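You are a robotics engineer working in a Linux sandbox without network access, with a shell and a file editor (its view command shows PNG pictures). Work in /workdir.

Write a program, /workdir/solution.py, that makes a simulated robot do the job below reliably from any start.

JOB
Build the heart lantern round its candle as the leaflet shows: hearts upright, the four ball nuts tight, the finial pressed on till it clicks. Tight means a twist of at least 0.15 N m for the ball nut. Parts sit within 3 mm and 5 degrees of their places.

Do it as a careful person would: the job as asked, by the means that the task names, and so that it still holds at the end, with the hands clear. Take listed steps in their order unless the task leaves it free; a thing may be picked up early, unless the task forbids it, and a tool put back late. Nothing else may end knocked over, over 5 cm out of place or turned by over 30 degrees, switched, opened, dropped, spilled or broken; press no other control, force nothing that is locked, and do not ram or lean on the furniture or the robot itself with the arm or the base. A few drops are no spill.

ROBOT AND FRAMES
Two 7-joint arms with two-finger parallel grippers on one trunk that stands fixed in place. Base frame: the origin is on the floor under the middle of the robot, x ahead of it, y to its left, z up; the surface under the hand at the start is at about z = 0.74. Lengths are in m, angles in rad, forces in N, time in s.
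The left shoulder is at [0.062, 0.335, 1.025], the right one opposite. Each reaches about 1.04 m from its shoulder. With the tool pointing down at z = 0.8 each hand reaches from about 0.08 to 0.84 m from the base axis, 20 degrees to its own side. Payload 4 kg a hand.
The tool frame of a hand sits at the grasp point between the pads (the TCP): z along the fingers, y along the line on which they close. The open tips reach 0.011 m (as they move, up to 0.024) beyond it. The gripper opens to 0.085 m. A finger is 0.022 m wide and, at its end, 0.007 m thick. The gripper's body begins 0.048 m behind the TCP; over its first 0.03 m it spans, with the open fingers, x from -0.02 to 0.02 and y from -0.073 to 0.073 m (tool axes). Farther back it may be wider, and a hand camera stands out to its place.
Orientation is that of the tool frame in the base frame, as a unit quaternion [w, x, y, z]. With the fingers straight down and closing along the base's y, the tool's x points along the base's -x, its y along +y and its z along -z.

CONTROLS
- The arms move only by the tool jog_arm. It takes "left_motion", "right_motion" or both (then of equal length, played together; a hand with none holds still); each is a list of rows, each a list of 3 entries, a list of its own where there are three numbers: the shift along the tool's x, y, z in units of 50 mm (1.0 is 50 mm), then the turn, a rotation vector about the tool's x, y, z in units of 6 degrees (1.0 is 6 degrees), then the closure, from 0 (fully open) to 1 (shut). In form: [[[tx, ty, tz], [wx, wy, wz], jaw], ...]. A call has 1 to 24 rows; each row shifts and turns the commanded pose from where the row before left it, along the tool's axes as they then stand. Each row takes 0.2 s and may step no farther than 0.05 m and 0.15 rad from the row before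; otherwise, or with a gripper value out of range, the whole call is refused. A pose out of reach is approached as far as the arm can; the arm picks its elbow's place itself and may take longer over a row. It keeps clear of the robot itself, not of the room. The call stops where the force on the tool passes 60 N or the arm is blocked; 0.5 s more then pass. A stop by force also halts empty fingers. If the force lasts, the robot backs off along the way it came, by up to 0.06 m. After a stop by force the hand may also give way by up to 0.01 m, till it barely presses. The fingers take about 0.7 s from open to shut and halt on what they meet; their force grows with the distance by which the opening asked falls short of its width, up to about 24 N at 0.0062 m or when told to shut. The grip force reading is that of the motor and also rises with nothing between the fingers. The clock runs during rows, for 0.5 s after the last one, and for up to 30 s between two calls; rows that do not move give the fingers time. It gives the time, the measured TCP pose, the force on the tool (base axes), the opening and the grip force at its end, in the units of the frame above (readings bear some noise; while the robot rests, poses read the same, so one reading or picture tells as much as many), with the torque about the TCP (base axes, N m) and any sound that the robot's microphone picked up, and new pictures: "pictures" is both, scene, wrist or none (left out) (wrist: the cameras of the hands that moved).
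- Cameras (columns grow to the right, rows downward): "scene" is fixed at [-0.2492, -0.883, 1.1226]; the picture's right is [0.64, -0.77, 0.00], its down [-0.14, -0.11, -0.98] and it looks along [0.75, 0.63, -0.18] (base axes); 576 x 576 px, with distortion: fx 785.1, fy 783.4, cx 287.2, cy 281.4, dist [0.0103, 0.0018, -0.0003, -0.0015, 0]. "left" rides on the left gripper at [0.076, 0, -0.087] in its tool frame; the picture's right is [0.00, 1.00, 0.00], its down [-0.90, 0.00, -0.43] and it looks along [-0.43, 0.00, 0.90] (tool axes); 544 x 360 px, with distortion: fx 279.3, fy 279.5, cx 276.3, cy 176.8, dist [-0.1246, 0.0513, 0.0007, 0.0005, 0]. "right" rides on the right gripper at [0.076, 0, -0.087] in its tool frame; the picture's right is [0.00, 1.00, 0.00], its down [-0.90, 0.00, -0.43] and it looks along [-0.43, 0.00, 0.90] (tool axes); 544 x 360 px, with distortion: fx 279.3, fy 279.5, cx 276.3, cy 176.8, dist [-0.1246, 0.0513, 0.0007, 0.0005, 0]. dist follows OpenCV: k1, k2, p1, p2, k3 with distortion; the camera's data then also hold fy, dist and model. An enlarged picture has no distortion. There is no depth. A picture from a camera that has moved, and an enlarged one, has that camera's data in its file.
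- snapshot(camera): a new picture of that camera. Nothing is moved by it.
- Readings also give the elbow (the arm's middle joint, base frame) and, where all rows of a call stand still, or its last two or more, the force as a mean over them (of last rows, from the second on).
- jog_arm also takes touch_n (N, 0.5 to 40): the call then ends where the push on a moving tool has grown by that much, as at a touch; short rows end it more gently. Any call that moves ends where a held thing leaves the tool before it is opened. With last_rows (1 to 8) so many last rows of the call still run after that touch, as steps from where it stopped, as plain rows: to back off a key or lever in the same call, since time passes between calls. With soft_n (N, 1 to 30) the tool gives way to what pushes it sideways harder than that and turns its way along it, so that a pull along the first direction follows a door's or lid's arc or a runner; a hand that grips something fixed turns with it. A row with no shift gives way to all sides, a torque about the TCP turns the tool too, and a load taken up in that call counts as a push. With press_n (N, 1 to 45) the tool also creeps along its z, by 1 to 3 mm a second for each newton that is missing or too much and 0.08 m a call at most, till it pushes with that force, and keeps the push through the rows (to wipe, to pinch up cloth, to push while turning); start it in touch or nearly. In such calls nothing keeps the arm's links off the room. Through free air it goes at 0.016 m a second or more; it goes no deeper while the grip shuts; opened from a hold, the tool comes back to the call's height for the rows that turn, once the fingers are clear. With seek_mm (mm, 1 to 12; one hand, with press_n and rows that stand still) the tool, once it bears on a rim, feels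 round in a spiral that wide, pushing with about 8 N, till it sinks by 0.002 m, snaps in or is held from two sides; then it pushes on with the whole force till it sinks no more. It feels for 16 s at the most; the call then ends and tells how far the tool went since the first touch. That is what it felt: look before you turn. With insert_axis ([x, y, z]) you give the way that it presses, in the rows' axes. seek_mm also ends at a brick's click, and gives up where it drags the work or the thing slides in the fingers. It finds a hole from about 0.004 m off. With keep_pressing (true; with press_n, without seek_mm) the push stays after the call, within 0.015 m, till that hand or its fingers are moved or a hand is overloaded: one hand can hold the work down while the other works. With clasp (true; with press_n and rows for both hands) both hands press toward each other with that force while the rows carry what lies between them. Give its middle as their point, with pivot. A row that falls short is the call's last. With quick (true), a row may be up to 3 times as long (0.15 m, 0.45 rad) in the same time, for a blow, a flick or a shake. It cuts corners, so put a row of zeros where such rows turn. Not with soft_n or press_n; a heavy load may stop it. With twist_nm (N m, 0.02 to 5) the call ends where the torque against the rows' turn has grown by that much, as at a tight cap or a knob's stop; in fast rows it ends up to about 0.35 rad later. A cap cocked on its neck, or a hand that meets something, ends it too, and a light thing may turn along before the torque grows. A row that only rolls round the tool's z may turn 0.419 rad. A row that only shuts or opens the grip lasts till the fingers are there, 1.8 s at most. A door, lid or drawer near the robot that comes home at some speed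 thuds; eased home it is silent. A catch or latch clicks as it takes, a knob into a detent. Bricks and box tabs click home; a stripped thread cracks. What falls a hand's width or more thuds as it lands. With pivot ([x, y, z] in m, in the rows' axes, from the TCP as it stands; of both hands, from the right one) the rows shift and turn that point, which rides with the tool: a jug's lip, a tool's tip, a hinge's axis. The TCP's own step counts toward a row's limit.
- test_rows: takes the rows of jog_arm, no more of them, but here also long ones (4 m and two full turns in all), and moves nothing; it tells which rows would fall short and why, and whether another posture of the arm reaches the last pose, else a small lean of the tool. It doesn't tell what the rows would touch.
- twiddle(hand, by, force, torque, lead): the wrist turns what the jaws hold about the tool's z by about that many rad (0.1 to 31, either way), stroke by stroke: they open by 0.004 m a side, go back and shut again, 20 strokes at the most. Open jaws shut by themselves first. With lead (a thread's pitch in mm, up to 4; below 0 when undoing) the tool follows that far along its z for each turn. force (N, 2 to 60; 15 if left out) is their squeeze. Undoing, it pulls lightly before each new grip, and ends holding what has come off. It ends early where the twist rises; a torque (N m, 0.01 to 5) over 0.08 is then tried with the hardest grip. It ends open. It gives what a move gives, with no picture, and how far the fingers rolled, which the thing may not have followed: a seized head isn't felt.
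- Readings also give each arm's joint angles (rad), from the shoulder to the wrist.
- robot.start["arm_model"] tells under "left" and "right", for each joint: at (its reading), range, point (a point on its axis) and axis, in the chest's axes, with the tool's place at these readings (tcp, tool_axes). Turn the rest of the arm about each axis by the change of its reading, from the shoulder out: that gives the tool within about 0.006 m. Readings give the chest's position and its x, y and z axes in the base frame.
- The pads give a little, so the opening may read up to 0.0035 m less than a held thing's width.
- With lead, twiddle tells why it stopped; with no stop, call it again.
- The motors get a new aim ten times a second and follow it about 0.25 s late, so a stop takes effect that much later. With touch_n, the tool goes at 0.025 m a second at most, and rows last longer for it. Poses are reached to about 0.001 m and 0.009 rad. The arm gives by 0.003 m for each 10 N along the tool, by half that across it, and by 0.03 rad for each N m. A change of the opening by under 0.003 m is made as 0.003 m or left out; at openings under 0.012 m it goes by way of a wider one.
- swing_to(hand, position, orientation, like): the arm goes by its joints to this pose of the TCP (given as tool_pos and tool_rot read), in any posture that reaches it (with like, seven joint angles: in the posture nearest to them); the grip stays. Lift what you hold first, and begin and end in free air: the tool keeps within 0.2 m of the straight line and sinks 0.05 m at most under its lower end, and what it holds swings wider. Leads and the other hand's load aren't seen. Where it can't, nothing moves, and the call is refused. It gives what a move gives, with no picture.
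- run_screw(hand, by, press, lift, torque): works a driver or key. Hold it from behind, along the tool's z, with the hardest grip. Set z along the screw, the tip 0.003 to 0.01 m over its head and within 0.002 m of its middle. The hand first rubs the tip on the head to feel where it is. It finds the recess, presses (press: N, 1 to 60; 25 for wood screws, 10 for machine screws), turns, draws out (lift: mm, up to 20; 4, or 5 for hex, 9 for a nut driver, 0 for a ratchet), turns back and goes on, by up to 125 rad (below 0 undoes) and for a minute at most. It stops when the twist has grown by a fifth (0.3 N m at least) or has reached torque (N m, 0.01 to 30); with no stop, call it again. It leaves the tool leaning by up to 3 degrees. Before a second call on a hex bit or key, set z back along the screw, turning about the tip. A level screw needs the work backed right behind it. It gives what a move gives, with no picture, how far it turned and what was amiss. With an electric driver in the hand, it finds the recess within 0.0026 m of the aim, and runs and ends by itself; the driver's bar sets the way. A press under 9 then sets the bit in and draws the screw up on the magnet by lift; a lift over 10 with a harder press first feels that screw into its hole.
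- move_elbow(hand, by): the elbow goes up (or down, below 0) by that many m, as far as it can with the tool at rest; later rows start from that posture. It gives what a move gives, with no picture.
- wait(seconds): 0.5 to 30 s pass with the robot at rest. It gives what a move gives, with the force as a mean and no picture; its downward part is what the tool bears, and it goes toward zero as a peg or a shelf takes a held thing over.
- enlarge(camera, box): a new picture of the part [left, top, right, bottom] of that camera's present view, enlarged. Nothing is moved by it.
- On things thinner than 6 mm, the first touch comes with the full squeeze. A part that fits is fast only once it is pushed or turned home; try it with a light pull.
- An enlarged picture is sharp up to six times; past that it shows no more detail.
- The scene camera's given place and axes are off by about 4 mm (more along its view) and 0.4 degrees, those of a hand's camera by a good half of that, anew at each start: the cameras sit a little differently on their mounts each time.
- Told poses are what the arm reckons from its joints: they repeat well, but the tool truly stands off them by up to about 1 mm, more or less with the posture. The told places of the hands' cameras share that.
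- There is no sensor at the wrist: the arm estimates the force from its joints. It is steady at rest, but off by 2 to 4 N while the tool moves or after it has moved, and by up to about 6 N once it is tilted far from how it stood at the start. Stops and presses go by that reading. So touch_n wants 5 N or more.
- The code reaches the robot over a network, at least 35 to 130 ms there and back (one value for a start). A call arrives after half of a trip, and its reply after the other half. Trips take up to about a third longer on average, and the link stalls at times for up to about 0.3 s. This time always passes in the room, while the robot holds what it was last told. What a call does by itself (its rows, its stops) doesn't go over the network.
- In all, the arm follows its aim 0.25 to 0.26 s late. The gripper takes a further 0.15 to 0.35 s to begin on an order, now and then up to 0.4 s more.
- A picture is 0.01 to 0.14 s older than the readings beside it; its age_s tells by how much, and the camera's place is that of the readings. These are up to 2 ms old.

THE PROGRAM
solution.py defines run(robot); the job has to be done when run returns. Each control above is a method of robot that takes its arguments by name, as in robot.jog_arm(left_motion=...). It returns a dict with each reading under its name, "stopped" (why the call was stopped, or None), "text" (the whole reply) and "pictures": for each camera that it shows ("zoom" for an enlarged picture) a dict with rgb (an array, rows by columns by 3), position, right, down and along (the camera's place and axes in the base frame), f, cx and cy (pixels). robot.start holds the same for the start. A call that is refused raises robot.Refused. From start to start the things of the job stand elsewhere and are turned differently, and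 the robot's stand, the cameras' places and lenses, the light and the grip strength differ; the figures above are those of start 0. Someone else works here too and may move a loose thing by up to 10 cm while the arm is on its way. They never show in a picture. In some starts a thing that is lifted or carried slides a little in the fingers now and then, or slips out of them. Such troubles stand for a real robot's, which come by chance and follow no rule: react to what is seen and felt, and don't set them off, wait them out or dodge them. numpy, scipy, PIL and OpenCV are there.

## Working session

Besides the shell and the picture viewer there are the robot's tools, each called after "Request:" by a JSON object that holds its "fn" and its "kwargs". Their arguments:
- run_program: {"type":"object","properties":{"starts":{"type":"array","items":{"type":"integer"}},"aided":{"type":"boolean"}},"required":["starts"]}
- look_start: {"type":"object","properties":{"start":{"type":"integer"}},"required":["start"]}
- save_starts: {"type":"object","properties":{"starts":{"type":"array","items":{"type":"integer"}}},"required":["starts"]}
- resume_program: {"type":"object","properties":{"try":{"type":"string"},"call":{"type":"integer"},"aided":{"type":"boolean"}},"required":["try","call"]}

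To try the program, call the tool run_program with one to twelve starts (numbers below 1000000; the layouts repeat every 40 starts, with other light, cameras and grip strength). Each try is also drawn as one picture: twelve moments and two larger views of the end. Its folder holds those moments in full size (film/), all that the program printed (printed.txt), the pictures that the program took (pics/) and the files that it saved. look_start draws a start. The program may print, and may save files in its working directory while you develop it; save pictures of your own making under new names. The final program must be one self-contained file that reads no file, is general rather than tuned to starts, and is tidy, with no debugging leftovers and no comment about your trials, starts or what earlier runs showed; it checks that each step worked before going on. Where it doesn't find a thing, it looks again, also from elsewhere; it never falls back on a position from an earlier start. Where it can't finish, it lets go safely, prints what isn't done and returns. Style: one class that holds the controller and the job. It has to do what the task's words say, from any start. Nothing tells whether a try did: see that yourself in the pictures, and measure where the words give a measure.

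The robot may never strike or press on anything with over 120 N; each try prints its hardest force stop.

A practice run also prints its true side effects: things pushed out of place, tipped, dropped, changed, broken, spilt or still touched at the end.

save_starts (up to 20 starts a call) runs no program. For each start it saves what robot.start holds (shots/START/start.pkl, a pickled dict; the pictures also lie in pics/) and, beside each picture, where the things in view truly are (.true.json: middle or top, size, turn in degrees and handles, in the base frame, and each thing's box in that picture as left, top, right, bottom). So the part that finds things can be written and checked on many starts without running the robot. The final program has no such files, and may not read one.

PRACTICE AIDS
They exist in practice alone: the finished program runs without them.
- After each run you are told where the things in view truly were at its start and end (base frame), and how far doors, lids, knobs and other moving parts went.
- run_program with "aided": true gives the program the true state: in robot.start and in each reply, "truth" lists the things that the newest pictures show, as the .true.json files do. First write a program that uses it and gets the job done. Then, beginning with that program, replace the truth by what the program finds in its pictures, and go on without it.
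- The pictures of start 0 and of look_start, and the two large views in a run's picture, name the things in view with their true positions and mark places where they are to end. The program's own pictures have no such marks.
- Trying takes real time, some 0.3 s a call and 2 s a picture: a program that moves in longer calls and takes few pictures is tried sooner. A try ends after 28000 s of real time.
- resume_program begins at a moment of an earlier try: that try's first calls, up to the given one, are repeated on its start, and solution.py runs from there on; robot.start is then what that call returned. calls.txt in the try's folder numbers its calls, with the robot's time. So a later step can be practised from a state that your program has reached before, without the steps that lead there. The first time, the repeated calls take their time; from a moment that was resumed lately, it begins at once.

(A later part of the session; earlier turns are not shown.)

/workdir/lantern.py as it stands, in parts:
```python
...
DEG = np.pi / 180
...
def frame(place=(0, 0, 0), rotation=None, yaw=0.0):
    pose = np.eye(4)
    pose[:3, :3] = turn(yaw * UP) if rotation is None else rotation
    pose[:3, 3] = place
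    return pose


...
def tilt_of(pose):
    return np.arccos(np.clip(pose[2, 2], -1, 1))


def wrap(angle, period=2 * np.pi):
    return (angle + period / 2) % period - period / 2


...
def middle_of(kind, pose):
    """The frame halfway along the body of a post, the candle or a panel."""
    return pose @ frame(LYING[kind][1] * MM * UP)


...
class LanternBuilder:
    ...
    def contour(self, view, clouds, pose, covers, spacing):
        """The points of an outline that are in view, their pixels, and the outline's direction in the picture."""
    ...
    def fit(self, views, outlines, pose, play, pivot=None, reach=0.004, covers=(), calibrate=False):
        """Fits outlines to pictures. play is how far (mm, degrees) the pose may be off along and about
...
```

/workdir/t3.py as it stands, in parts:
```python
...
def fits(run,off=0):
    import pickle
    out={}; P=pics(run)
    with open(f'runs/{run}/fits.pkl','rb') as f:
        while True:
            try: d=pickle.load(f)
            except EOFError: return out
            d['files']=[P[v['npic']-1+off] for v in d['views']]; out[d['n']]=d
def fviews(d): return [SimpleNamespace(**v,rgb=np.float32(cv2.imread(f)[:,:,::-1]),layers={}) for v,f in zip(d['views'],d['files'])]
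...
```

```bash
cd /workdir && cat src/70_job.py src/90_run.py
```

```text
    # ------------------------------------------------------------ making room

    def choose_site(self):
        """A place between the racks where both hands reach over the whole lantern."""
        racks = [(rack.pose, SOLIDS[rack.kind][0]) for rack in self.all("post rack", "panel rack")]

        def merit(site):
            rim = apply(site, filling(SOLIDS["base"][0]))
            room = min(distance(rim, *rack).min() for rack in racks)
            reach = min(self.slack(hand, downward(apply(site, [0.055, y, 0.29])))
                        for hand, y in (("left", -0.055), ("right", 0.055)))
            return 4 * min(room, 0.02) + min(reach, 0.02) - 0.05 * apart(site, self.one("base").pose)

        return max((frame([x, y, TABLE]) for x in max(self.front + 0.08, 0.49) + np.arange(8) * 0.01
                    for y in np.arange(-12, 13) * 0.01), key=merit)

    def drag_path(self):
        """Poses of the base from where it is to the site."""
        start = self.one("base").pose
        return [frame(start[:3, 3] + part * (self.site - start)[:3, 3], yaw=(1 - part) * yaw_of(start))
                for part in np.linspace(0, 1, 12)]

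    def crowding(self, points):
        """How far points lie inside the room that the base needs on its way and at the site."""
        solid = SOLIDS["base"][0]
        points = np.array(points) * [1, 1, 0] + (TABLE + 0.009) * UP
        way = np.min([distance(points, pose, solid) for pose in self.drag_path()], 0)
        return np.maximum(0.05 - way, 0.075 - distance(points, self.site, solid))

    def free_places(self, thing, hand):
        """Level places on a hand's side of the table, those with the most room round them first."""
        ys = np.arange(0.1, min(self.wall - 0.125, 0.44), 0.01) if hand == "left" else np.arange(-0.5, 0.1, 0.01)
        places = lattice(np.arange(self.front + 0.06, 0.72, 0.01), ys, [0])
        places[:, 2] = self.surface(places)
        level = np.all([self.surface(places + offset) == places[:, 2] for offset in disc(45, count=12)], 0)
        places = places[level & (self.crowding(places) < -0.02) & (places[:, 2] < TABLE + 0.02)]
        for place in self.shunned:
            places = places[np.linalg.norm(places - place, axis=1) > 0.055]
        racks = self.all("post rack", "panel rack")
        room = np.min([distance(places + 0.01 * UP, other.pose, solid) for other in self.things
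                       if not any(other is one for one in (thing, *racks)) for solid in SOLIDS[other.kind]], 0)
        merit = (np.minimum(room, 0.06) + 0.2 * np.minimum(room, 0.15) + places[:, 2]
                 - 0.08 * np.linalg.norm(abs(places[:, :2]) - [0.54, 0.27], axis=1)
                 - np.maximum(places[:, 0] - 0.65, 0))
        places = places[np.argsort(-merit)]
        while len(places):
            yield frame(places[0])
            places = places[np.linalg.norm(places - places[0], axis=1) > 0.055]

    def shift(self, thing, goals):
        """Moves a thing to one of the goals with the hand that suits it, or at least to their place, however turned."""
        middle = apply(goals[0], skin(thing.kind)).mean(0)
        turned = [frame(middle, yaw=yaw) @ frame(-middle) @ goals[0] for yaw in ALL_ROUND]
        for poses in (goals, [pose for pose in turned if self.roomy(thing, pose)]):
            merit, hand = max((self.plan(hand, thing, poses)[0] + 0.5 * (hand == "left"), hand)
                              for hand in HANDS if not self.held[hand])
            if merit > -np.inf:
                break
        self.set_down(hand, self.take(hand, thing, poses))

    def roomy(self, thing, pose):
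        return self.clearance([raised(pose, 0.012)], skin(thing.kind), [thing]) > 0.006

    def put_aside(self, thing):
        stance = STANCES.get(thing.kind, frame())
        self.shift(thing, self.spreads(thing, stance, self.holds(thing)))

    def spreads(self, thing, stance, *choices, hand="left"):
        """Poses in this stance, on free ground, at which the hand has easy reach and room for a hold of each choice."""
        best = (np.inf, None)
        for _, place in zip(range(10), self.free_places(thing, hand)):
            poses = [place @ frame(yaw=yaw) @ stance for yaw in ALL_ROUND]
            costs = np.array([max(self.effort(hand, thing, pose, holds) for holds in choices)
                              if self.roomy(thing, pose) else np.inf for pose in poses])
            if costs.min() < best[0] - 0.03:
                best = (costs.min(), [pose for pose, cost in zip(poses, costs) if cost < costs.min() + 0.05])
            if best[0] < 0.08:
                break
        if best[1] is None:
            raise Stuck(f"there is no room to put down the {thing.kind}")
        return best[1]

    def stage(self, thing, stance, holds, bearable=0.15):
        """Lays a thing so that the left hand can take it easily with one of the holds."""
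        for _ in range(3):
            effort = self.effort("left", thing, thing.pose, holds)
            poses = effort > bearable and self.spreads(thing, stance, holds)
            if not poses or effort < self.effort("left", thing, poses[0], holds) + 0.15:
                return
            self.shift(thing, poses)

    def turn_over(self, thing, stance, new_stance, holds):
        """Takes a thing with the hand leaning one way, and sets it down with the hand leaning the other way."""
        self.stage(thing, stance, holds)
        self.set_down("left", self.take("left", thing, self.spreads(thing, new_stance, holds), holds))

    # ------------------------------------------------------------ the steps

    def place_base(self):
        """Slides the base to the site, with one finger in its recess."""
        base = self.one("base")
        self.site = self.choose_site()
        for thing in self.all("candle") + self.all("cup", "finial", "nut"):
            if self.crowding([thing.pose[:3, 3]])[0] > 0:
                self.put_aside(thing)
        hand = max(HANDS, key=lambda hand: self.plan(hand, base, [self.site])[0])
        self.use(hand)
        self.grasp(hand, base, [self.site])
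        self.follow(hand, [pose @ inverse(base.grip) for pose in self.drag_path()])
        pose = self.aim[hand] @ base.grip
        base.pose = frame([*pose[:2, 3], TABLE], yaw=yaw_of(pose))
        self.release(hand)
        self.spot(hand, base)
        if apart(base.pose, self.site) > 0.01 or abs(yaw_of(base.pose)) > 6 * DEG:
            raise Trouble("the base didn't slide to its site")
        base.built = self.step

    def fit_part(self, hand, thing, seats, depth, force):
        """Takes a thing, standing it up first if it has fallen over, and pushes it into one of the seats."""
        base = self.one("base")
        if fallen(thing.kind, thing.pose):
            self.turn_over(thing, lying(thing.kind), frame(), [across(thing.kind, 0.012, -np.pi / 2, -48 * DEG)])
            place = thing.pose[:3, 3]
            self.recover(thing)
            if fallen(thing.kind, thing.pose):
                self.shunned.append(place)
                raise Trouble(f"the {thing.kind} fell over again")
        if self.held[hand] is not thing:
            thing.seat = inverse(base.pose) @ self.take(hand, thing, [base.pose @ seat for seat in seats])
        self.insert(hand, thing.seat, depth, force)
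        self.release(hand)

    def fit_cup(self):
        self.fit_part("left", self.one("cup"), [frame([0, 0, 0.005], yaw=yaw) for yaw in ALL_ROUND[::2]], 0.013, 10)

    def fit_candle(self):
        self.fit_part("left", self.one("candle"), [frame([0, 0, 0.009], yaw=yaw) for yaw in ALL_ROUND[::2]], 0.025, 10)

    def fit_post(self, corner):
        post = next(post for post in self.all("post") if not post.built)
        seat = frame([*np.array(CORNERS[corner]) * MM, 0.006], yaw=QUARTERS[corner])
        self.fit_part("left", post, [seat], 0.012, 15)

    def find_grooves(self, hand, side, seat):
        """Where a panel has to go, from close pictures of the two posts, taken with the panel a little aside."""
        base = self.one("base")
        goal = base.pose @ seat
        aside = 0.035 * np.sign(goal[:3, 1] @ (self.shoulder[hand] - goal[:3, 3]))
        self.carry(hand, goal @ frame([0, aside, 0.182], yaw=2 * DEG))
        self.spot(hand, base)
        ends = []
        for corner, groove in ((side, [0.0065, 0, 0]), ((side + 1) % 4, [0, 0.0065, 0])):
            post = self.seated("post", corner)
            self.spot(hand, post, 0.005)
            ends.append(apply(post.pose, groove))
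        way, yaw = ends[1] - ends[0], yaw_of(goal)
        return frame([*np.mean(ends, 0)[:2], goal[2, 3]], yaw=yaw + wrap(np.arctan2(way[1], way[0]) - yaw, np.pi))

    def enter_grooves(self, hand, goal):
        """Brings the panel's foot between the studs and a little way into the grooves; gives the aim that
        takes it home, or None if it caught on a post."""
        panel = self.held[hand]
        self.move(hand, raised(goal, 0.182) @ inverse(panel.grip), step=0.01, rest=1)
        home = self.steer(hand, goal, self.line_up(hand, goal, 0.182), (0.16, 0.15, 0.143, 0.139, 0.136),
                          (0.001, 0.0005))
        short = self.feel(hand, raised(home, 0.122), 6)
        grip, share = self.sight(hand)
        if short < 0.0025 and abs((grip - panel.grip)[0, 3]) < 0.006 and share > 0.55:
            return home
        self.move(hand, raised(home, 0.182), step=0.008)
        return None

    def fit_panel(self, colour, side):
        """Slides a panel, its hearts upright, down the grooves of the two posts on one side."""
        base, panel = self.one("base"), next(panel for panel in self.all(colour + " panel") if not panel.built)
        seat = frame(yaw=QUARTERS[side]) @ frame([0, -0.055, 0.018])
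        seats = [seat, seat @ frame(yaw=np.pi)] if colour == "red" else [seat]
        if not any(thing is panel for thing in self.held.values()):
            if fallen(panel.kind, panel.pose):
                self.lift_by_rim(panel)
            else:
                self.take("right", panel, [base.pose @ seat for seat in seats])
        hand = "left" if self.held["left"] is panel else "right"
        self.use(hand)
        while fallen(panel.kind, panel.pose):
            self.walk_round(hand)
        panel.seat = min(seats, key=lambda seat: self.strain(hand, base.pose @ seat @ inverse(panel.grip)))
        for _ in range(4):
            home = self.enter_grooves(hand, self.find_grooves(hand, side, panel.seat))
            if home is None:
                continue
            self.feel(hand, raised(home, -0.009), 10)
            if self.tool(hand)[2, 3] < home[2, 3] + 0.007:
                self.build_in(panel, panel.seat)
                self.release(hand)
                return
            self.move(hand, raised(home, 0.182), step=0.008)
        raise Stuck(f"a {colour} panel didn't go into its grooves")

    def fit_roof(self):
        """The roof hides the lantern from the hand that holds it, so an empty hand looks first."""
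        base, hand = self.one("base"), "left" if self.held["right"] else "right"
        self.use(hand)
        self.travel(hand, downward(apply(base.pose, [0.02, np.copysign(0.08, self.shoulder[hand][1]), 0.2]), np.pi))
        self.spot(hand, base)
        self.use("right")
        self.fit_part("right", self.one("roof"), [frame([0, 0, 0.148])], 0.015, 10)

    # ------------------------------------------------------------ the whole job

    def steps(self):
        """The leaflet's steps that are still to do, in their order: name, method and arguments."""
        steps = [("finding the parts", self.survey), ("the base", self.place_base), ("the cup", self.fit_cup),
                 ("the candle", self.fit_candle),
                 *((f"post {k + 1}", self.fit_post, k) for k in range(4)),
                 *((f"red panel {k + 1}", self.fit_panel, "red", 2 * k + 1) for k in range(2)),
                 *((f"pink panel {k + 1}", self.fit_panel, "pink", 2 * k) for k in range(2)),
                 ("the roof", self.fit_roof),
                 *((f"nut {k + 1}", self.fit_nut, k) for k in range(4)),
                 *((f"tightening nut {k + 1}", self.tighten, k) for k in range(4)),
                 ("the finial", self.fit_finial)]
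        return [step for step in steps if step[0] not in self.done]

    def advance(self):
        self.step, method, *arguments = self.steps()[0]
        if not any(thing.built == self.step for thing in self.things):
            method(*arguments)
        self.done.append(self.step)

    def regroup(self):
        """After trouble: lets go of what is built in, puts small things back and finds what was lost."""
        for hand, thing in self.held.items():
            if thing and (thing.built or thing.kind == "base"):
                self.release(hand)
            elif thing and (thing.kind in ("cup", "candle", "nut") or (hand, thing.kind) == ("left", "finial")
                            or thing.kind == "post" and fallen("post", thing.pose)):
                self.set_down(hand, thing.pose)
        for thing in self.things:
            if thing.lost:
                self.recover(thing)

    def attempt(self, action):
        """Does something, afresh after each trouble; gives the last trouble if it can't be done."""
        patience, trouble = 6, None
        while patience > 0:
            try:
                if trouble:
                    self.regroup()
                return action()
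            except Stuck as error:
                return error
            except (Trouble, self.robot.Refused) as error:
                patience, trouble = patience - (0.25 if isinstance(error, Slip) else 1), error
        return trouble

    def withdraw(self):
        """Puts down what the hands still hold and takes them clear."""
        for hand, thing in self.held.items():
            if thing and thing.built:
                self.release(hand)
            elif thing and self.reaches(hand, thing.pose @ inverse(thing.grip)):
                self.set_down(hand, thing.pose)
            elif thing:
                pose = frame(rotation=(self.aim[hand] @ thing.grip)[:3, :3])
                foot = apply(pose, skin(thing.kind))[:, 2].min()
                self.set_down(hand, next(self.free_places(thing, hand)) @ raised(pose, -foot))
        for hand in HANDS:
            self.park(hand)

    def build(self):
        while self.steps():
            if trouble := self.attempt(self.advance):
                print(f"Stopped because {trouble}. Not done: {', '.join(name for name, *_ in self.steps())}.")
                break
        else:
            print("The lantern is built.")
        self.attempt(self.withdraw)


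def run(robot):
    LanternBuilder(robot).build()
```

```bash
cd /workdir && grep -n "TROUBLE\|CKPT\|fit\|locate\|RECOV" runs/041_start212/log.txt | sed -n 30,110p; cat runs/041_start212/printed.txt | tail -30
```

```text
120:  fit16 spot #117 (550.0,381.4,755.0) y0.0 t0.0 d [-0.7 -0.4  0. ] q0.85
128:  locate base 0.93 (499.8,0.8,740.0) y-0.0 t0.0
129:  fit17 spot #125 (500.1,0.7,740.0) y0.0 t0.0 d [ 0.2 -0.1  0. ] q1.00
130:  fit18 sight #126 (501.1,1.1,786.1) y-29.8 t0.5 d [0.5 0.6 0.3] q0.96
131:  fit19 sight #126 (501.1,1.0,786.1) y-29.8 t0.5 d [ 0.   0.9 -0.3] q0.96
137:== CKPT the_candle call 130 t 204.8 real 258
140:  locate post 0.82 (655.7,220.2,743.0) y93.5 t0.0
141:  fit20 spot #133 (655.7,220.2,743.0) y93.5 t0.0 d [-0.   0.1  0. ] q0.90
149:  locate base 0.96 (500.1,0.7,740.0) y0.0 t0.0
150:  fit21 spot #141 (500.1,0.5,740.0) y-0.0 t0.0 d [ 0.  -0.2  0. ] q1.00
151:  fit22 sight #142 (445.8,-53.0,769.9) y0.1 t0.2 d [ 0.6 -0.1  0.2] q0.93
152:  fit23 sight #142 (445.8,-53.0,770.0) y0.1 t0.2 d [-0.  -0.1  0.3] q0.93
158:== CKPT post_1 call 146 t 229.6 real 303
161:  locate post 0.71 (652.1,279.1,743.0) y93.5 t0.0
162:  fit24 spot #149 (652.0,279.3,743.0) y93.1 t0.0 d [-0.1  0.2  0. ] q0.92
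170:  locate base 0.95 (500.1,0.5,740.0) y-0.0 t0.0
171:  fit25 spot #157 (499.5,0.8,740.0) y-0.1 t0.0 d [-0.6  0.3  0. ] q1.00
172:  fit26 sight #158 (554.8,-55.2,768.8) y89.4 t0.3 d [-0.4  0.  -0.4] q0.84
173:  fit27 sight #158 (554.8,-55.2,768.8) y89.5 t0.3 d [-0.4 -0.  -0.9] q0.85
179:== CKPT post_2 call 162 t 252.1 real 349
182:  locate post 0.72 (648.0,337.7,743.0) y93.5 t0.0
183:  fit28 spot #165 (648.1,337.6,743.0) y93.3 t0.0 d [ 0.1 -0.1  0. ] q0.91
191:  locate base 0.96 (499.5,0.8,740.0) y-0.1 t0.0
192:  fit29 spot #173 (499.5,0.8,740.0) y-0.1 t0.0 d [0.1 0.  0. ] q0.99
193:  fit30 sight #174 (555.2,56.1,770.4) y179.3 t0.3 d [0.8 0.1 0.2] q0.86
194:  fit31 sight #174 (555.2,56.1,770.5) y179.3 t0.3 d [ 0.2  0.1 -0.3] q0.87
197:  fit32 sight #176 (554.1,55.8,770.4) y179.4 t0.2 d [ 0.1  0.2 -0.1] q0.87
198:  fit33 sight #176 (554.1,55.8,770.4) y179.4 t0.2 d [ 0.1  0.2 -0.1] q0.87
204:== CKPT post_3 call 180 t 276.6 real 396
207:  locate post 0.80 (644.6,394.0,743.0) y93.5 t0.0
208:  fit34 spot #183 (644.6,394.2,743.0) y93.7 t0.0 d [0.  0.2 0. ] q0.90
215:  TROUBLE #189 the post slipped from the fingers | carry>settle>travel>follow>check_hold
216:== CKPT trouble2 call 190 t 293.2 real 428
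223:  locate post 0.52 (446.7,-38.8,758.0) y80.0 t0.0
224:  locate post 0.75 (482.7,148.7,752.0) y-36.0 t90.0
225:  locate post 0.75 (392.7,23.4,784.2) y144.0 t76.0
226:  locate post 0.79 (482.7,146.4,750.1) y-36.0 t76.0
227:  locate post 0.66 (404.7,38.9,832.4) y144.0 t55.0
228:  locate post 0.66 (479.7,143.9,744.6) y-36.0 t55.0
229:  locate post 0.57 (407.7,38.5,742.4) y148.0 t30.0
237:  fit35 sight #209 (480.8,146.4,748.4) y-33.9 t76.5 d [-1.9 -0.  -1.8] q0.50
238:  fit36 sight #209 (398.5,23.3,784.4) y146.3 t75.6 d [ 3.1 -3.  -2.8] q0.47
245:  fit37 sight #218 (481.9,146.7,754.8) y-36.0 t85.8 d [-0.8 -2.   2.8] q0.31
246:  fit38 sight #218 (391.6,23.9,741.7) y143.2 t84.1 d [ -1.2  -1.1 -10.3] q0.32
253:  locate post 0.42 (367.0,70.0,740.0) y0.0 t0.0
254:  locate post 0.78 (478.0,146.5,767.0) y-32.0 t90.0
255:  locate post 0.72 (472.0,141.2,787.2) y-32.0 t76.0
256:  locate post 0.80 (478.0,147.2,747.1) y-32.0 t76.0
257:  locate post 0.64 (457.0,126.7,835.4) y-28.0 t55.0
258:  locate post 0.65 (478.0,144.7,744.6) y-36.0 t55.0
259:  locate post 0.52 (460.0,126.2,742.4) y-40.0 t30.0
268:  fit39 sight #238 (481.0,146.5,747.8) y-33.9 t76.9 d [ 3.  -0.8  0.7] q0.54
269:  fit40 sight #238 (397.7,23.1,782.5) y146.1 t76.9 d [-1.6  1.7 -1.7] q0.48
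276:  fit41 sight #247 (481.0,146.6,747.7) y-33.9 t76.9 d [  3.    0.1 -19.3] q0.55
277:  fit42 sight #247 (398.0,23.2,782.9) y146.4 t76.0 d [ 1.1  6.5 15.9] q0.49
284:  locate post 0.54 (445.0,-39.0,758.0) y0.0 t0.0
285:  locate post 0.76 (391.0,22.5,749.0) y144.0 t90.0
286:  locate post 0.77 (400.0,23.2,784.2) y148.0 t76.0
287:  locate post 0.80 (478.0,149.2,747.1) y-32.0 t76.0
288:  locate post 0.67 (412.0,38.7,832.4) y148.0 t55.0
289:  locate post 0.65 (478.0,143.7,744.6) y-32.0 t55.0
290:  locate post 0.59 (436.0,17.2,760.4) y8.0 t30.0
298:  fit43 sight #266 (481.1,146.1,748.6) y-33.9 t76.9 d [ 3.1 -3.1  1.5] q0.52
299:  fit44 sight #266 (398.4,23.1,783.8) y146.5 t75.9 d [-0.9 -0.2 -0.4] q0.46
306:  fit45 sight #275 (397.7,23.1,782.4) y146.1 t77.0 d [-2.3 -0.1 -1.7] q0.48
307:  fit46 sight #275 (481.0,146.7,747.9) y-33.9 t76.9 d [ 2.3 -2.4  0.8] q0.54
314:  locate post 0.40 (749.0,76.0,740.0) y70.0 t0.0
315:  locate post 0.53 (791.0,224.5,749.0) y-4.0 t90.0
316:  locate post 0.54 (779.0,195.2,784.2) y0.0 t76.0
317:  locate post 0.52 (788.0,207.2,747.1) y-8.0 t76.0
318:  locate post 0.49 (758.0,204.7,832.4) y12.0 t55.0
319:  locate post 0.46 (785.0,201.7,744.6) y-12.0 t55.0
320:  locate post 0.43 (791.0,141.2,742.4) y-140.0 t30.0
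327:  fit47 sight #293 (784.8,184.0,794.3) y-1.9 t63.8 d [  5.8 -11.3  10.2] q0.24
328:  fit48 sight #293 (779.5,47.8,732.6) y178.0 t68.9 d [  0.5   1.  -14.6] q0.27
335:  fit49 sight #302 (788.9,224.6,737.6) y-3.5 t90.0 d [ -2.1   0.1 -11.4] q0.98
336:  fit50 sight #302 (779.6,71.9,737.6) y176.5 t90.0 d [ -0.7   0.  -11.4] q0.98
337:  RECOVERED post #190-302 (482.6,119.7,966.3) y-55.4 t0.3 -> (784.3,148.3,737.6) y-3.5 t90.0
340:  TROUBLE #304 there is no room or reach to take the post | turn_over>stage>shift>take>grasp
341:== CKPT trouble3 call 305 t 529.1 real 804
342:  TROUBLE #305 there is no room or reach to take the post | turn_over>stage>shift>take>grasp
  fit6 spot #62 (469.1,126.2,749.0) y0.0 t0.0 d [0. 0. 0.] q0.00
  TROUBLE #62 the nut isn't where it was | put_aside>shift>take>grasp>spot
  RECOVERED nut #63-81 (469.1,126.8,749.0) y0.0 t0.0 -> (374.9,156.6,749.0) y0.0 t0.0
  #189 t293 l  (482.8,119.1,1030.2) y-55.4 t0.2 F [1.4, -2.0, -0.1] Mz -0.01 w0.0 q-0.2,0.4   STOP 21: the held thing left the tool {'heard': 'thud'}
  TROUBLE #189 the post slipped from the fingers | carry>settle>travel>follow>check_hold
  fit36 sight #209 (398.5,23.3,784.4) y146.3 t75.6 d [ 3.1 -3.  -2.8] q0.47
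  fit37 sight #218 (481.9,146.7,754.8) y-36.0 t85.8 d [-0.8 -2.   2.8] q0.31
  fit38 sight #218 (391.6,23.9,741.7) y143.2 t84.1 d [ -1.2  -1.1 -10.3] q0.32
  fit40 sight #238 (397.7,23.1,782.5) y146.1 t76.9 d [-1.6  1.7 -1.7] q0.48
  fit42 sight #247 (398.0,23.2,782.9) y146.4 t76.0 d [ 1.1  6.5 15.9] q0.49
  fit44 sight #266 (398.4,23.1,783.8) y146.5 t75.9 d [-0.9 -0.2 -0.4] q0.46
  fit45 sight #275 (397.7,23.1,782.4) y146.1 t77.0 d [-2.3 -0.1 -1.7] q0.48
  fit47 sight #293 (784.8,184.0,794.3) y-1.9 t63.8 d [  5.8 -11.3  10.2] q0.24
  fit48 sight #293 (779.5,47.8,732.6) y178.0 t68.9 d [  0.5   1.  -14.6] q0.27
  RECOVERED post #190-302 (482.6,119.7,966.3) y-55.4 t0.3 -> (784.3,148.3,737.6) y-3.5 t90.0
  TROUBLE #304 there is no room or reach to take the post | turn_over>stage>shift>take>grasp
  TROUBLE #305 there is no room or reach to take the post | turn_over>stage>shift>take>grasp
  TROUBLE #306 there is no room or reach to take the post | turn_over>stage>shift>take>grasp
  TROUBLE #307 there is no room or reach to take the post | turn_over>stage>shift>take>grasp
  TROUBLE #308 there is no room or reach to take the post | turn_over>stage>shift>take>grasp
  TROUBLE #309 there is no room or reach to take the post | turn_over>stage>shift>take>grasp
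GAVE UP in post 4
== CKPT trouble call 312 t 529.1 real 824
== CKPT end call 316 t 541.3 real 829
```

```bash
cd /workdir && cat > t50.py <<'EOF'
import t3,sys,time
from lantern import *
S=t3.S
np.set_printoptions(suppress=True,linewidth=200)
def brief(T): return f"({T[0,3]*1e3:.1f},{T[1,3]*1e3:.1f},{T[2,3]*1e3:.1f}) t{np.degrees(tilt_of(T)):.1f} head {np.degrees(np.arctan2(T[1,2],T[0,2])):.1f} roll {np.degrees(wrap(np.arctan2(T[2,0],T[2,1]),np.pi/2)):.1f}"
run=sys.argv[1]; F=t3.fits(run)
for n in map(int,sys.argv[2:]):
    d=F[n]; views=t3.fviews(d); print(n,brief(d['out'][0]),d['out'][1])
    for roll in (0,-22,22,45):
        st=d['pose']@frame(yaw=roll*DEG); t=time.time()
        p,sh=S.fit(views,d['outlines'],st,(5,5,5,7,7,12),middle_of('post',st),0.008,d['covers'])
        seen=sum(len(S.contour(v,d['outlines'][0][0],p,d['covers'],5)[0]) for v in views)/sum(len(S.contour(v,d['outlines'][0][0],p,None,5)[0]) for v in views)
        print('   ',roll,brief(p),round(sh,2),'seen',round(seen,2),round(time.time()-t,1))
EOF
python3 t50.py 041_start212 35 36 37 39 40 41 43 47 49 50; grep -l "RECOVERED post" runs/*/log.txt | tail -40
```

```text
35 (480.8,146.4,748.4) t76.5 head -123.8 roll -0.5 0.5038461538461538
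    0 (481.2,146.4,747.7) t77.5 head -124.2 roll 6.2 0.93 seen 0.95 0.2
    -22 (478.3,147.6,745.4) t70.8 head -122.1 roll -16.1 0.71 seen 0.94 0.2
    22 (481.2,146.4,747.7) t77.5 head -124.2 roll 6.2 0.93 seen 0.95 0.2
    45 (481.2,146.6,749.2) t73.2 head -122.8 roll -34.9 0.69 seen 0.94 0.2
36 (398.5,23.3,784.4) t104.4 head 56.5 roll 0.6 0.4673076923076923
    0 (397.4,22.9,780.7) t102.4 head 55.8 roll -6.3 0.84 seen 0.96 0.2
    -22 (397.4,22.9,780.7) t102.4 head 55.8 roll -6.3 0.84 seen 0.96 0.2
    22 (401.4,25.0,795.5) t109.3 head 57.9 roll 15.4 0.7 seen 0.95 0.2
    45 (401.8,23.7,792.9) t106.8 head 57.2 roll 35.2 0.65 seen 0.95 0.2
37 (481.9,146.7,754.8) t94.2 head -126.0 roll 0.0 0.3112128146453089
    0 (482.6,147.1,749.4) t85.1 head -126.4 roll 9.7 0.65 seen 0.89 0.2
    -22 (480.2,147.2,737.2) t78.2 head -124.2 roll -22.5 0.57 seen 0.87 0.2
    22 (481.3,146.3,747.8) t77.6 head -124.2 roll 6.4 0.91 seen 0.95 0.2
    45 (479.6,147.7,740.9) t77.9 head -124.3 roll -41.1 0.75 seen 0.96 0.2
39 (481.0,146.5,747.8) t76.9 head -124.0 roll 0.5 0.539047619047619
    0 (481.2,146.5,747.3) t77.6 head -124.2 roll 6.4 0.93 seen 0.96 0.2
    -22 (479.2,148.2,747.6) t81.3 head -122.0 roll -6.2 0.31 seen 0.9 0.2
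    22 (481.2,146.4,747.3) t77.6 head -124.2 roll 6.4 0.93 seen 0.96 0.2
    45 (479.9,146.8,744.5) t71.8 head -122.4 roll -36.7 0.7 seen 0.95 0.2
40 (397.7,23.1,782.5) t103.1 head 56.0 roll -0.5 0.48
    0 (397.3,23.0,780.1) t102.3 head 55.8 roll -6.5 0.84 seen 0.96 0.2
    -22 (397.3,23.0,780.1) t102.3 head 55.8 roll -6.5 0.84 seen 0.96 0.2
    22 (399.8,20.7,775.7) t100.2 head 58.3 roll 12.6 0.33 seen 0.91 0.2
    45 (402.0,24.0,792.1) t107.7 head 57.5 roll 36.5 0.66 seen 0.95 0.2
41 (481.0,146.6,747.7) t76.9 head -124.0 roll 0.2 0.5487571701720841
    0 (480.6,147.7,756.9) t87.7 head -123.2 roll 2.9 0.43 seen 0.9 0.2
    -22 (478.3,149.4,750.5) t80.8 head -121.3 roll -14.0 0.3 seen 0.94 0.2
    22 (481.2,146.4,747.2) t77.6 head -124.2 roll 6.5 0.94 seen 0.96 0.2
    45 (480.3,147.8,754.7) t82.2 head -122.1 roll -19.8 0.3 seen 0.96 0.2
43 (481.1,146.1,748.6) t76.9 head -124.0 roll 0.5 0.5239005736137667
    0 (481.3,146.1,747.8) t77.6 head -124.2 roll 6.2 0.92 seen 0.95 0.2
    -22 (477.7,147.5,743.5) t70.2 head -121.6 roll -24.4 0.57 seen 0.94 0.2
    22 (481.3,146.2,747.8) t77.6 head -124.2 roll 6.2 0.92 seen 0.95 0.2
    45 (480.8,146.2,748.3) t72.8 head -122.7 roll -35.2 0.68 seen 0.94 0.2
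47 (784.8,184.0,794.3) t116.2 head -92.3 roll -0.8 0.24324324324324326
    0 (784.2,191.7,784.3) t107.8 head -91.1 roll -2.2 0.27 seen 0.5 0.2
    -22 (787.4,192.0,798.9) t119.1 head -93.9 roll 2.5 0.34 seen 0.46 0.2
    22 (787.4,179.2,810.1) t126.8 head -94.3 roll -3.9 0.36 seen 0.42 0.2
    45 (787.5,182.9,797.6) t120.1 head -94.1 roll -3.1 0.41 seen 0.44 0.2
49 (788.9,224.6,737.6) t90.0 head -93.5 roll 0.0 0.9798657718120806
    0 (790.4,225.3,739.3) t90.0 head -93.5 roll 10.1 0.98 seen 0.31 0.1
    -22 (790.9,224.5,752.7) t90.0 head -93.5 roll -14.9 0.96 seen 0.33 0.1
    22 (792.2,224.4,743.0) t90.0 head -93.5 roll 28.7 0.97 seen 0.31 0.1
    45 (792.7,225.4,747.2) t90.0 head -93.5 roll -42.2 0.95 seen 0.32 0.1
50 (779.6,71.9,737.6) t90.0 head 86.5 roll -0.0 0.9798657718120806
    0 (781.1,72.6,739.3) t90.0 head 86.5 roll -10.1 0.98 seen 0.31 0.1
    -22 (782.8,71.7,743.0) t90.0 head 86.5 roll -28.7 0.97 seen 0.31 0.1
    22 (781.6,71.5,753.0) t90.0 head 86.5 roll 14.9 0.96 seen 0.32 0.1
    45 (783.3,72.5,747.5) t90.0 head 86.5 roll 40.3 0.95 seen 0.32 0.2
runs/027_start6/log.txt
runs/028_start18/log.txt
runs/032_start84/log.txt
runs/033_start41/log.txt
runs/033_start42/log.txt
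runs/035_start126/log.txt
runs/035_start129/log.txt
runs/035_start139/log.txt
runs/037_start167/log.txt
runs/038_start167/log.txt
runs/038_start215/log.txt
runs/041_start212/log.txt
```

```bash
cd /workdir && cat src/30_motion.py
```

```text
class LanternBuilder:
    """The controller and the job."""

    def __init__(self, robot):
        self.robot = robot
        self.reading = dict(robot.start)
        self.bias = {hand: np.zeros(3) for hand in HANDS}
        self.aim = {hand: self.tool(hand) for hand in HANDS}
        self.jaw = {hand: 0.0 for hand in HANDS}
        self.mount = {hand: np.eye(4) for hand in HANDS}
        self.seen = dict(self.aim)
        self.held = {hand: None for hand in HANDS}
        self.things = []
        self.fixtures = []
        self.shunned = []
        self.wall = np.inf
        self.done = []
        self.sounds = ""
        self.chest = frame(self.reading["chest position"], np.array(self.reading["chest axes"]).T)
        model = self.reading["arm_model"]
        self.shoulder = {hand: apply(self.chest, model[hand]["point"][1]) for hand in HANDS}
        chain = np.array(model["left"]["point"][1::2] + [model["left"]["tcp"]])
        self.links = np.linalg.norm(np.diff(chain, axis=0), axis=1)

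    # ------------------------------------------------------------ readings

    def call(self, control, **arguments):
        reply = getattr(self.robot, control)(**arguments)
        self.reading.update(reply)
        self.sounds += reply.get("heard") or ""
        return reply

    def tool(self, hand):
        w, x, y, z = self.reading[hand + "_tool_rot"]
        return frame(self.reading[hand + "_tool_pos"] + self.bias[hand], Rotation.from_quat([x, y, z, w]).as_matrix())

    def width(self, hand):
        return self.reading[hand + "_grip_width"]

    def force(self, hand):
        return np.array(self.reading[hand + "_contact_force"])

    # ------------------------------------------------------------ reach and room

    def stretch(self, hand, pose):
        """From the shoulder to the wrist."""
        return apply(pose, -self.links[2] * UP) - self.shoulder[hand]

    def posture(self, hand, pose):
        """The joint angles that reach a pose with the elbow up."""
        upper, fore = self.links[:2]
        way = self.stretch(hand, pose)
        length = np.clip(np.linalg.norm(way), upper - fore + MM, upper + fore - MM)
        heading = np.arctan2(way[1], way[0])
        bend = np.arccos((length ** 2 - upper ** 2 - fore ** 2) / (2 * upper * fore))
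        lift = (np.arctan2(np.hypot(*way[:2]), way[2])
                - np.arccos((upper ** 2 + length ** 2 - fore ** 2) / (2 * upper * length)))
        wrist = (turn(heading * UP) @ turn([0, lift + bend, 0])).T @ pose[:3, :3]
        side = 1 if hand == "left" else -1
        return np.array([-side * heading, lift, 0, bend, side * np.arctan2(wrist[1, 2], wrist[0, 2]),
                         tilt_of(wrist), side * np.arctan2(-wrist[2, 1], wrist[2, 0])])

    def kinematics(self, hand, joints):
        """The tool pose, the elbow and the Jacobian at these joint angles."""
        model, pose, points, axes = self.reading["arm_model"][hand], self.chest, [], []
        for point, axis, change in zip(np.array(model["point"]), np.array(model["axis"]), joints - model["at"]):
            points.append(apply(pose, point))
            axes.append(pose[:3, :3] @ axis)
            pose = pose @ frame(point, turn(change * axis)) @ frame(-point)
        pose = pose @ frame(model["tcp"], np.array(model["tool_axes"]).T)
        return pose, points[3], np.vstack([np.cross(axes, pose[:3, 3] - points).T, np.transpose(axes)])

    def elbow_room(self, joints, path):
        """How near the left elbow comes to the wall, as the arm follows a path with the least motion of its joints."""
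        least = np.inf
        for goal in np.repeat(path, 4, axis=0):
            pose, elbow, jacobian = self.kinematics("left", joints)
            miss = np.r_[(goal - pose)[:3, 3], turn_of(goal @ inverse(pose))]
            step = jacobian.T @ np.linalg.solve(jacobian @ jacobian.T + 4e-4 * np.eye(6), miss)
            joints, least = joints + step / max(1, 6 * abs(step).max()), min(least, self.wall - elbow[1])
        return least

    def slack(self, hand, pose):
        """How much farther the wrist could reach."""
        return self.links[:2].sum() - 0.011 - np.linalg.norm(self.stretch(hand, pose))

    def reaches(self, hand, pose):
        wrist = backed(pose, self.links[2])
        if self.slack(hand, pose) < 0 or wrist[0, 3] < 0.15 or apart(wrist, frame(self.shoulder[OTHER[hand]])) < 0.17:
            return False
        joints = abs(self.posture(hand, pose))
        return joints[3] < 2.3 and joints[4] < 2.0 and 0.3 < joints[5] < 1.9 and joints[6] < 2.65

    def strain(self, hand, pose):
        """How awkward a pose is for the wrist: rolled far, nearly straight, bent far, or near the wall or the trunk."""
        sway, bend, roll = abs(self.posture(hand, pose)[4:])
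        least = min(bend, self.posture(hand, raised(pose, 0.08))[5] + 0.1)
        x, y, _ = backed(pose, self.links[2])[:3, 3]
        near = max(6 * (y - self.wall + 0.16), 3 * (0.25 - x))
        return 0.02 * roll + 0.5 * np.maximum([roll - 2.3, 0.55 - least, bend - 1.7, sway - 1.6, near], 0).sum()

    def leaned(self, hand, pose):
        """The pose with the wrist leant toward the shoulder, or set more upright, as far as the arm demands."""
        for _ in range(60):
            sway, bend = abs(self.posture(hand, pose)[4:6])
            if self.slack(hand, pose) < 0:
                axis = np.cross(pose[:3, 2], pose[:3, 3] - self.shoulder[hand])
            elif (sway > 2.05 or not 0.28 < bend < 1.95) and tilt_of(pose) < 150 * DEG:
                axis = np.cross(pose[:3, 2], -UP)
            else:
                break
            pose = frame(pose[:3, 3], turn(axis / np.linalg.norm(axis) * DEG) @ pose[:3, :3])
        return pose

    def obstacles(self, without=()):
        """(pose, solid) of all that stands about."""
        skipped = [*without, *self.held.values()]
        return self.fixtures + [(thing.pose, solid) for thing in self.things
                                if not thing.lost and not any(thing is other for other in skipped)
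                                for solid in SOLIDS[thing.kind]]

    def body(self, width, thing=None):
        """Points on the hand and on what it holds, also once that has slid down, in the tool frame."""
        points = [filling(solid) for solid in hand_solids(width)]
        if thing:
            points += [apply(raised(thing.grip, slide), skin(thing.kind)) for slide in (0, 0.02)]
        return np.vstack(points)

    def clearance(self, poses, body, without=(), enough=0.03):
        """The least distance between a body at these poses and the things about."""
        points = np.vstack([apply(pose, body) for pose in poses])
        least = enough
        for pose, solid in self.obstacles(without):
            middle, size = apply(pose, solid[0]), abs(pose[:3, :3]) @ solid[1] + enough
            near = points[points[:, 2] < middle[2] + size[2]]
            near = near[(abs(near - middle) < size).all(1)]
            if len(near):
                least = min(least, distance(near, pose, solid).min())
        return least

    # ------------------------------------------------------------ moving

    def between(self, hand, start, goal, step):
        """Poses from start to goal; the wrist rolls the way that its joint allows."""
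        def split(pose):
            lean = align(-UP, pose[:3, 2])
            return np.r_[pose[:3, 3], turn_of(lean), yaw_of(lean.T @ pose[:3, :3])]

        first, change = split(start), split(goal) - split(start)
        short = wrap(change[6])
        for roll in (short, short - np.copysign(2 * np.pi, short)):
            change[6] = roll
            count = int(max(np.linalg.norm(change[:3]) / step,
                            (np.linalg.norm(change[3:6]) + abs(roll)) / min(0.13, 6 * step))) + 1
            path = [frame(p[:3], turn(p[3:6]) @ turn(p[6] * UP) @ np.diag([1, -1, -1]))
                    for p in first + np.outer(np.arange(1, count + 1) / count, change)]
            wrist = [self.reading[hand + "_joint angles"][6]]
            wrist += [self.posture(hand, pose)[6] for pose in path]
            if abs(short) < 0.1 or abs(np.unwrap(wrist)[-1]) < np.pi:
                break
        return path

    def follow(self, hand, path, rest=0, **options):
        """Runs through the poses; gives the last reply."""
        rows, first = [], self.aim[hand]
        last = first
        for pose in list(path) + [path[-1]] * rest:
            change = inverse(last) @ pose
            shift, spin = change[:3, 3], turn_of(change)
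            parts = int(max(np.linalg.norm(shift) / 0.0495, np.linalg.norm(spin) / 0.148)) + 1
            rows += [[(turn(-spin * k / parts) @ shift / parts / 0.05).tolist(),
                      (spin / parts / (6 * DEG)).tolist(), self.jaw[hand]] for k in range(parts)]
            last = pose
        for row in range(0, len(rows), 24):
            reply = self.call("jog_arm", **{hand + "_motion": rows[row:row + 24]}, **options)
            if reply["stopped"]:
                break
        if reply["stopped"]:
            way = last[:3, 3] - first[:3, 3]
            last = blend(first, last, (self.tool(hand) - first)[:3, 3] @ way / max(way @ way, 1e-9))
        self.aim[hand] = self.tool(hand) if "press_n" in options else last
        self.aim.update({side: self.tool(side) for side in HANDS if not self.arrived(side, self.aim[side])})
        self.check_hold(hand, reply)
        return reply

    def arrived(self, hand, pose):
        shift, spin = gap(pose, self.tool(hand))
        return shift < 0.008 and spin < 3 * DEG

    def check_hold(self, hand, reply):
        """Notices when the held thing has slipped from the fingers."""
        thing = self.held[hand]
        gone = self.width(hand) < MM or "left the tool" in (reply["stopped"] or "")
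        if thing and gone and self.jaw[hand] == 1 and not thing.built:
            thing.pose, thing.lost, self.held[hand] = self.aim[hand] @ thing.grip, True, None
            raise Slip(f"the {thing.kind} slipped from the fingers")

    def move(self, hand, goal, step=0.03, rest=0, **options):
        return self.follow(hand, self.between(hand, self.aim[hand], goal, step), rest, **options)

    def route(self, hand, start, goal, body):
        """Poses from over the start to over the goal, off the wall and at the lowest height that clears everything."""
        for height in np.arange(max(start[2, 3], goal[2, 3]), 1.2, 0.02):
            over = [raised(pose, height - pose[2, 3]) for pose in (start, goal)]
            across = [self.leaned(hand, pose) for pose in over[:1] + self.between(hand, *over, 0.04)]
            across = [frame([0, min(0, self.wall - 0.02 - apply(pose, body)[:, 1].max()), 0]) @ pose for pose in across]
            low = apart(start, goal) > 0.04 and min(apply(pose, body)[:, 2].min() for pose in across) < TABLE + 0.115
            if not low and self.clearance(across, body) > 0.016:
                return over, across[1:]
        raise Trouble(f"there is no free way for the {hand} hand")

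    def raise_elbow(self, hand):
        """Rolling the tool swings the elbow out, toward the wall or the other arm."""
        aside = np.cross(self.stretch(hand, self.aim[hand]), UP)
        swung = abs((self.reading[hand + "_elbow"] - self.shoulder[hand]) @ aside) > 0.08 * np.linalg.norm(aside)
        if swung and self.posture(hand, self.aim[hand])[1] > 0.1:
            self.call("move_elbow", hand=hand, by=0.2)

    def tuck_elbow(self, path):
        """Swings the left elbow inward till it will stay clear of the wall along a path."""
        aim = self.aim["left"]
        for _ in range(6):
            joints = np.array(self.reading["left_joint angles"])
            if self.elbow_room(joints, path) > 0.095:
                return
            swing = 0.35 * np.linalg.svd(self.kinematics("left", joints)[2])[2][-1]
            like = min(joints + swing, joints - swing, key=lambda like: self.kinematics("left", like)[1][1])
            self.check_hold("left", self.call(
                "swing_to", hand="left", position=(aim[:3, 3] - self.bias["left"]).tolist(), like=like.tolist(),
                orientation=np.roll(Rotation.from_matrix(aim[:3, :3]).as_quat(), 1).tolist()))

    def travel(self, hand, goal):
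        """Up, across and down to the goal."""
        start, thing = self.aim[hand], self.held[hand]
        over, across = self.route(hand, start, goal, self.body(self.width(hand), thing))
        legs = [self.between(hand, start, over[0], 0.035), across, over[1:] + self.between(hand, over[1], goal, 0.03)]
        for k, leg in enumerate(legs):
            leg = [self.leaned(hand, pose) for pose in leg]
            if abs(leg[-1] - self.aim[hand]).max() < 1e-6:
                continue
            if k and hand == "left":
                self.tuck_elbow(leg)
            if self.follow(hand, leg, rest=1)["stopped"]:
                raise Trouble(f"the {hand} hand was stopped on its way")
            self.raise_elbow(hand)
        if not self.arrived(hand, self.leaned(hand, goal)):
            raise Trouble(f"the {hand} hand didn't get to its place")

    def approach(self, hand, pose):
        """Goes as near to a pose as the wall and the things under it allow."""
        body = self.body(self.width(hand))
        pose = frame([0, min(0, self.wall - 0.025 - apply(pose, body)[:, 1].max()), 0]) @ pose
        while pose[2, 3] < 1.15 and self.clearance([self.leaned(hand, pose)], body) < 0.018:
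            pose = raised(pose, 0.02)
        self.travel(hand, pose)

    def set_jaw(self, hand, width):
        """Opens or shuts the fingers; gives the opening that they come to."""
        self.jaw[hand] = float(np.clip(1 - width / OPENING, 0, 1))
        self.follow(hand, [self.aim[hand]])
        return self.width(hand)

    def use(self, hand):
        """Takes the other hand out of the way."""
        self.park(OTHER[hand])

    def park(self, hand):
        self.travel(hand, downward([0.45, 1.15 * self.shoulder[hand][1], 1.08], np.pi))
```

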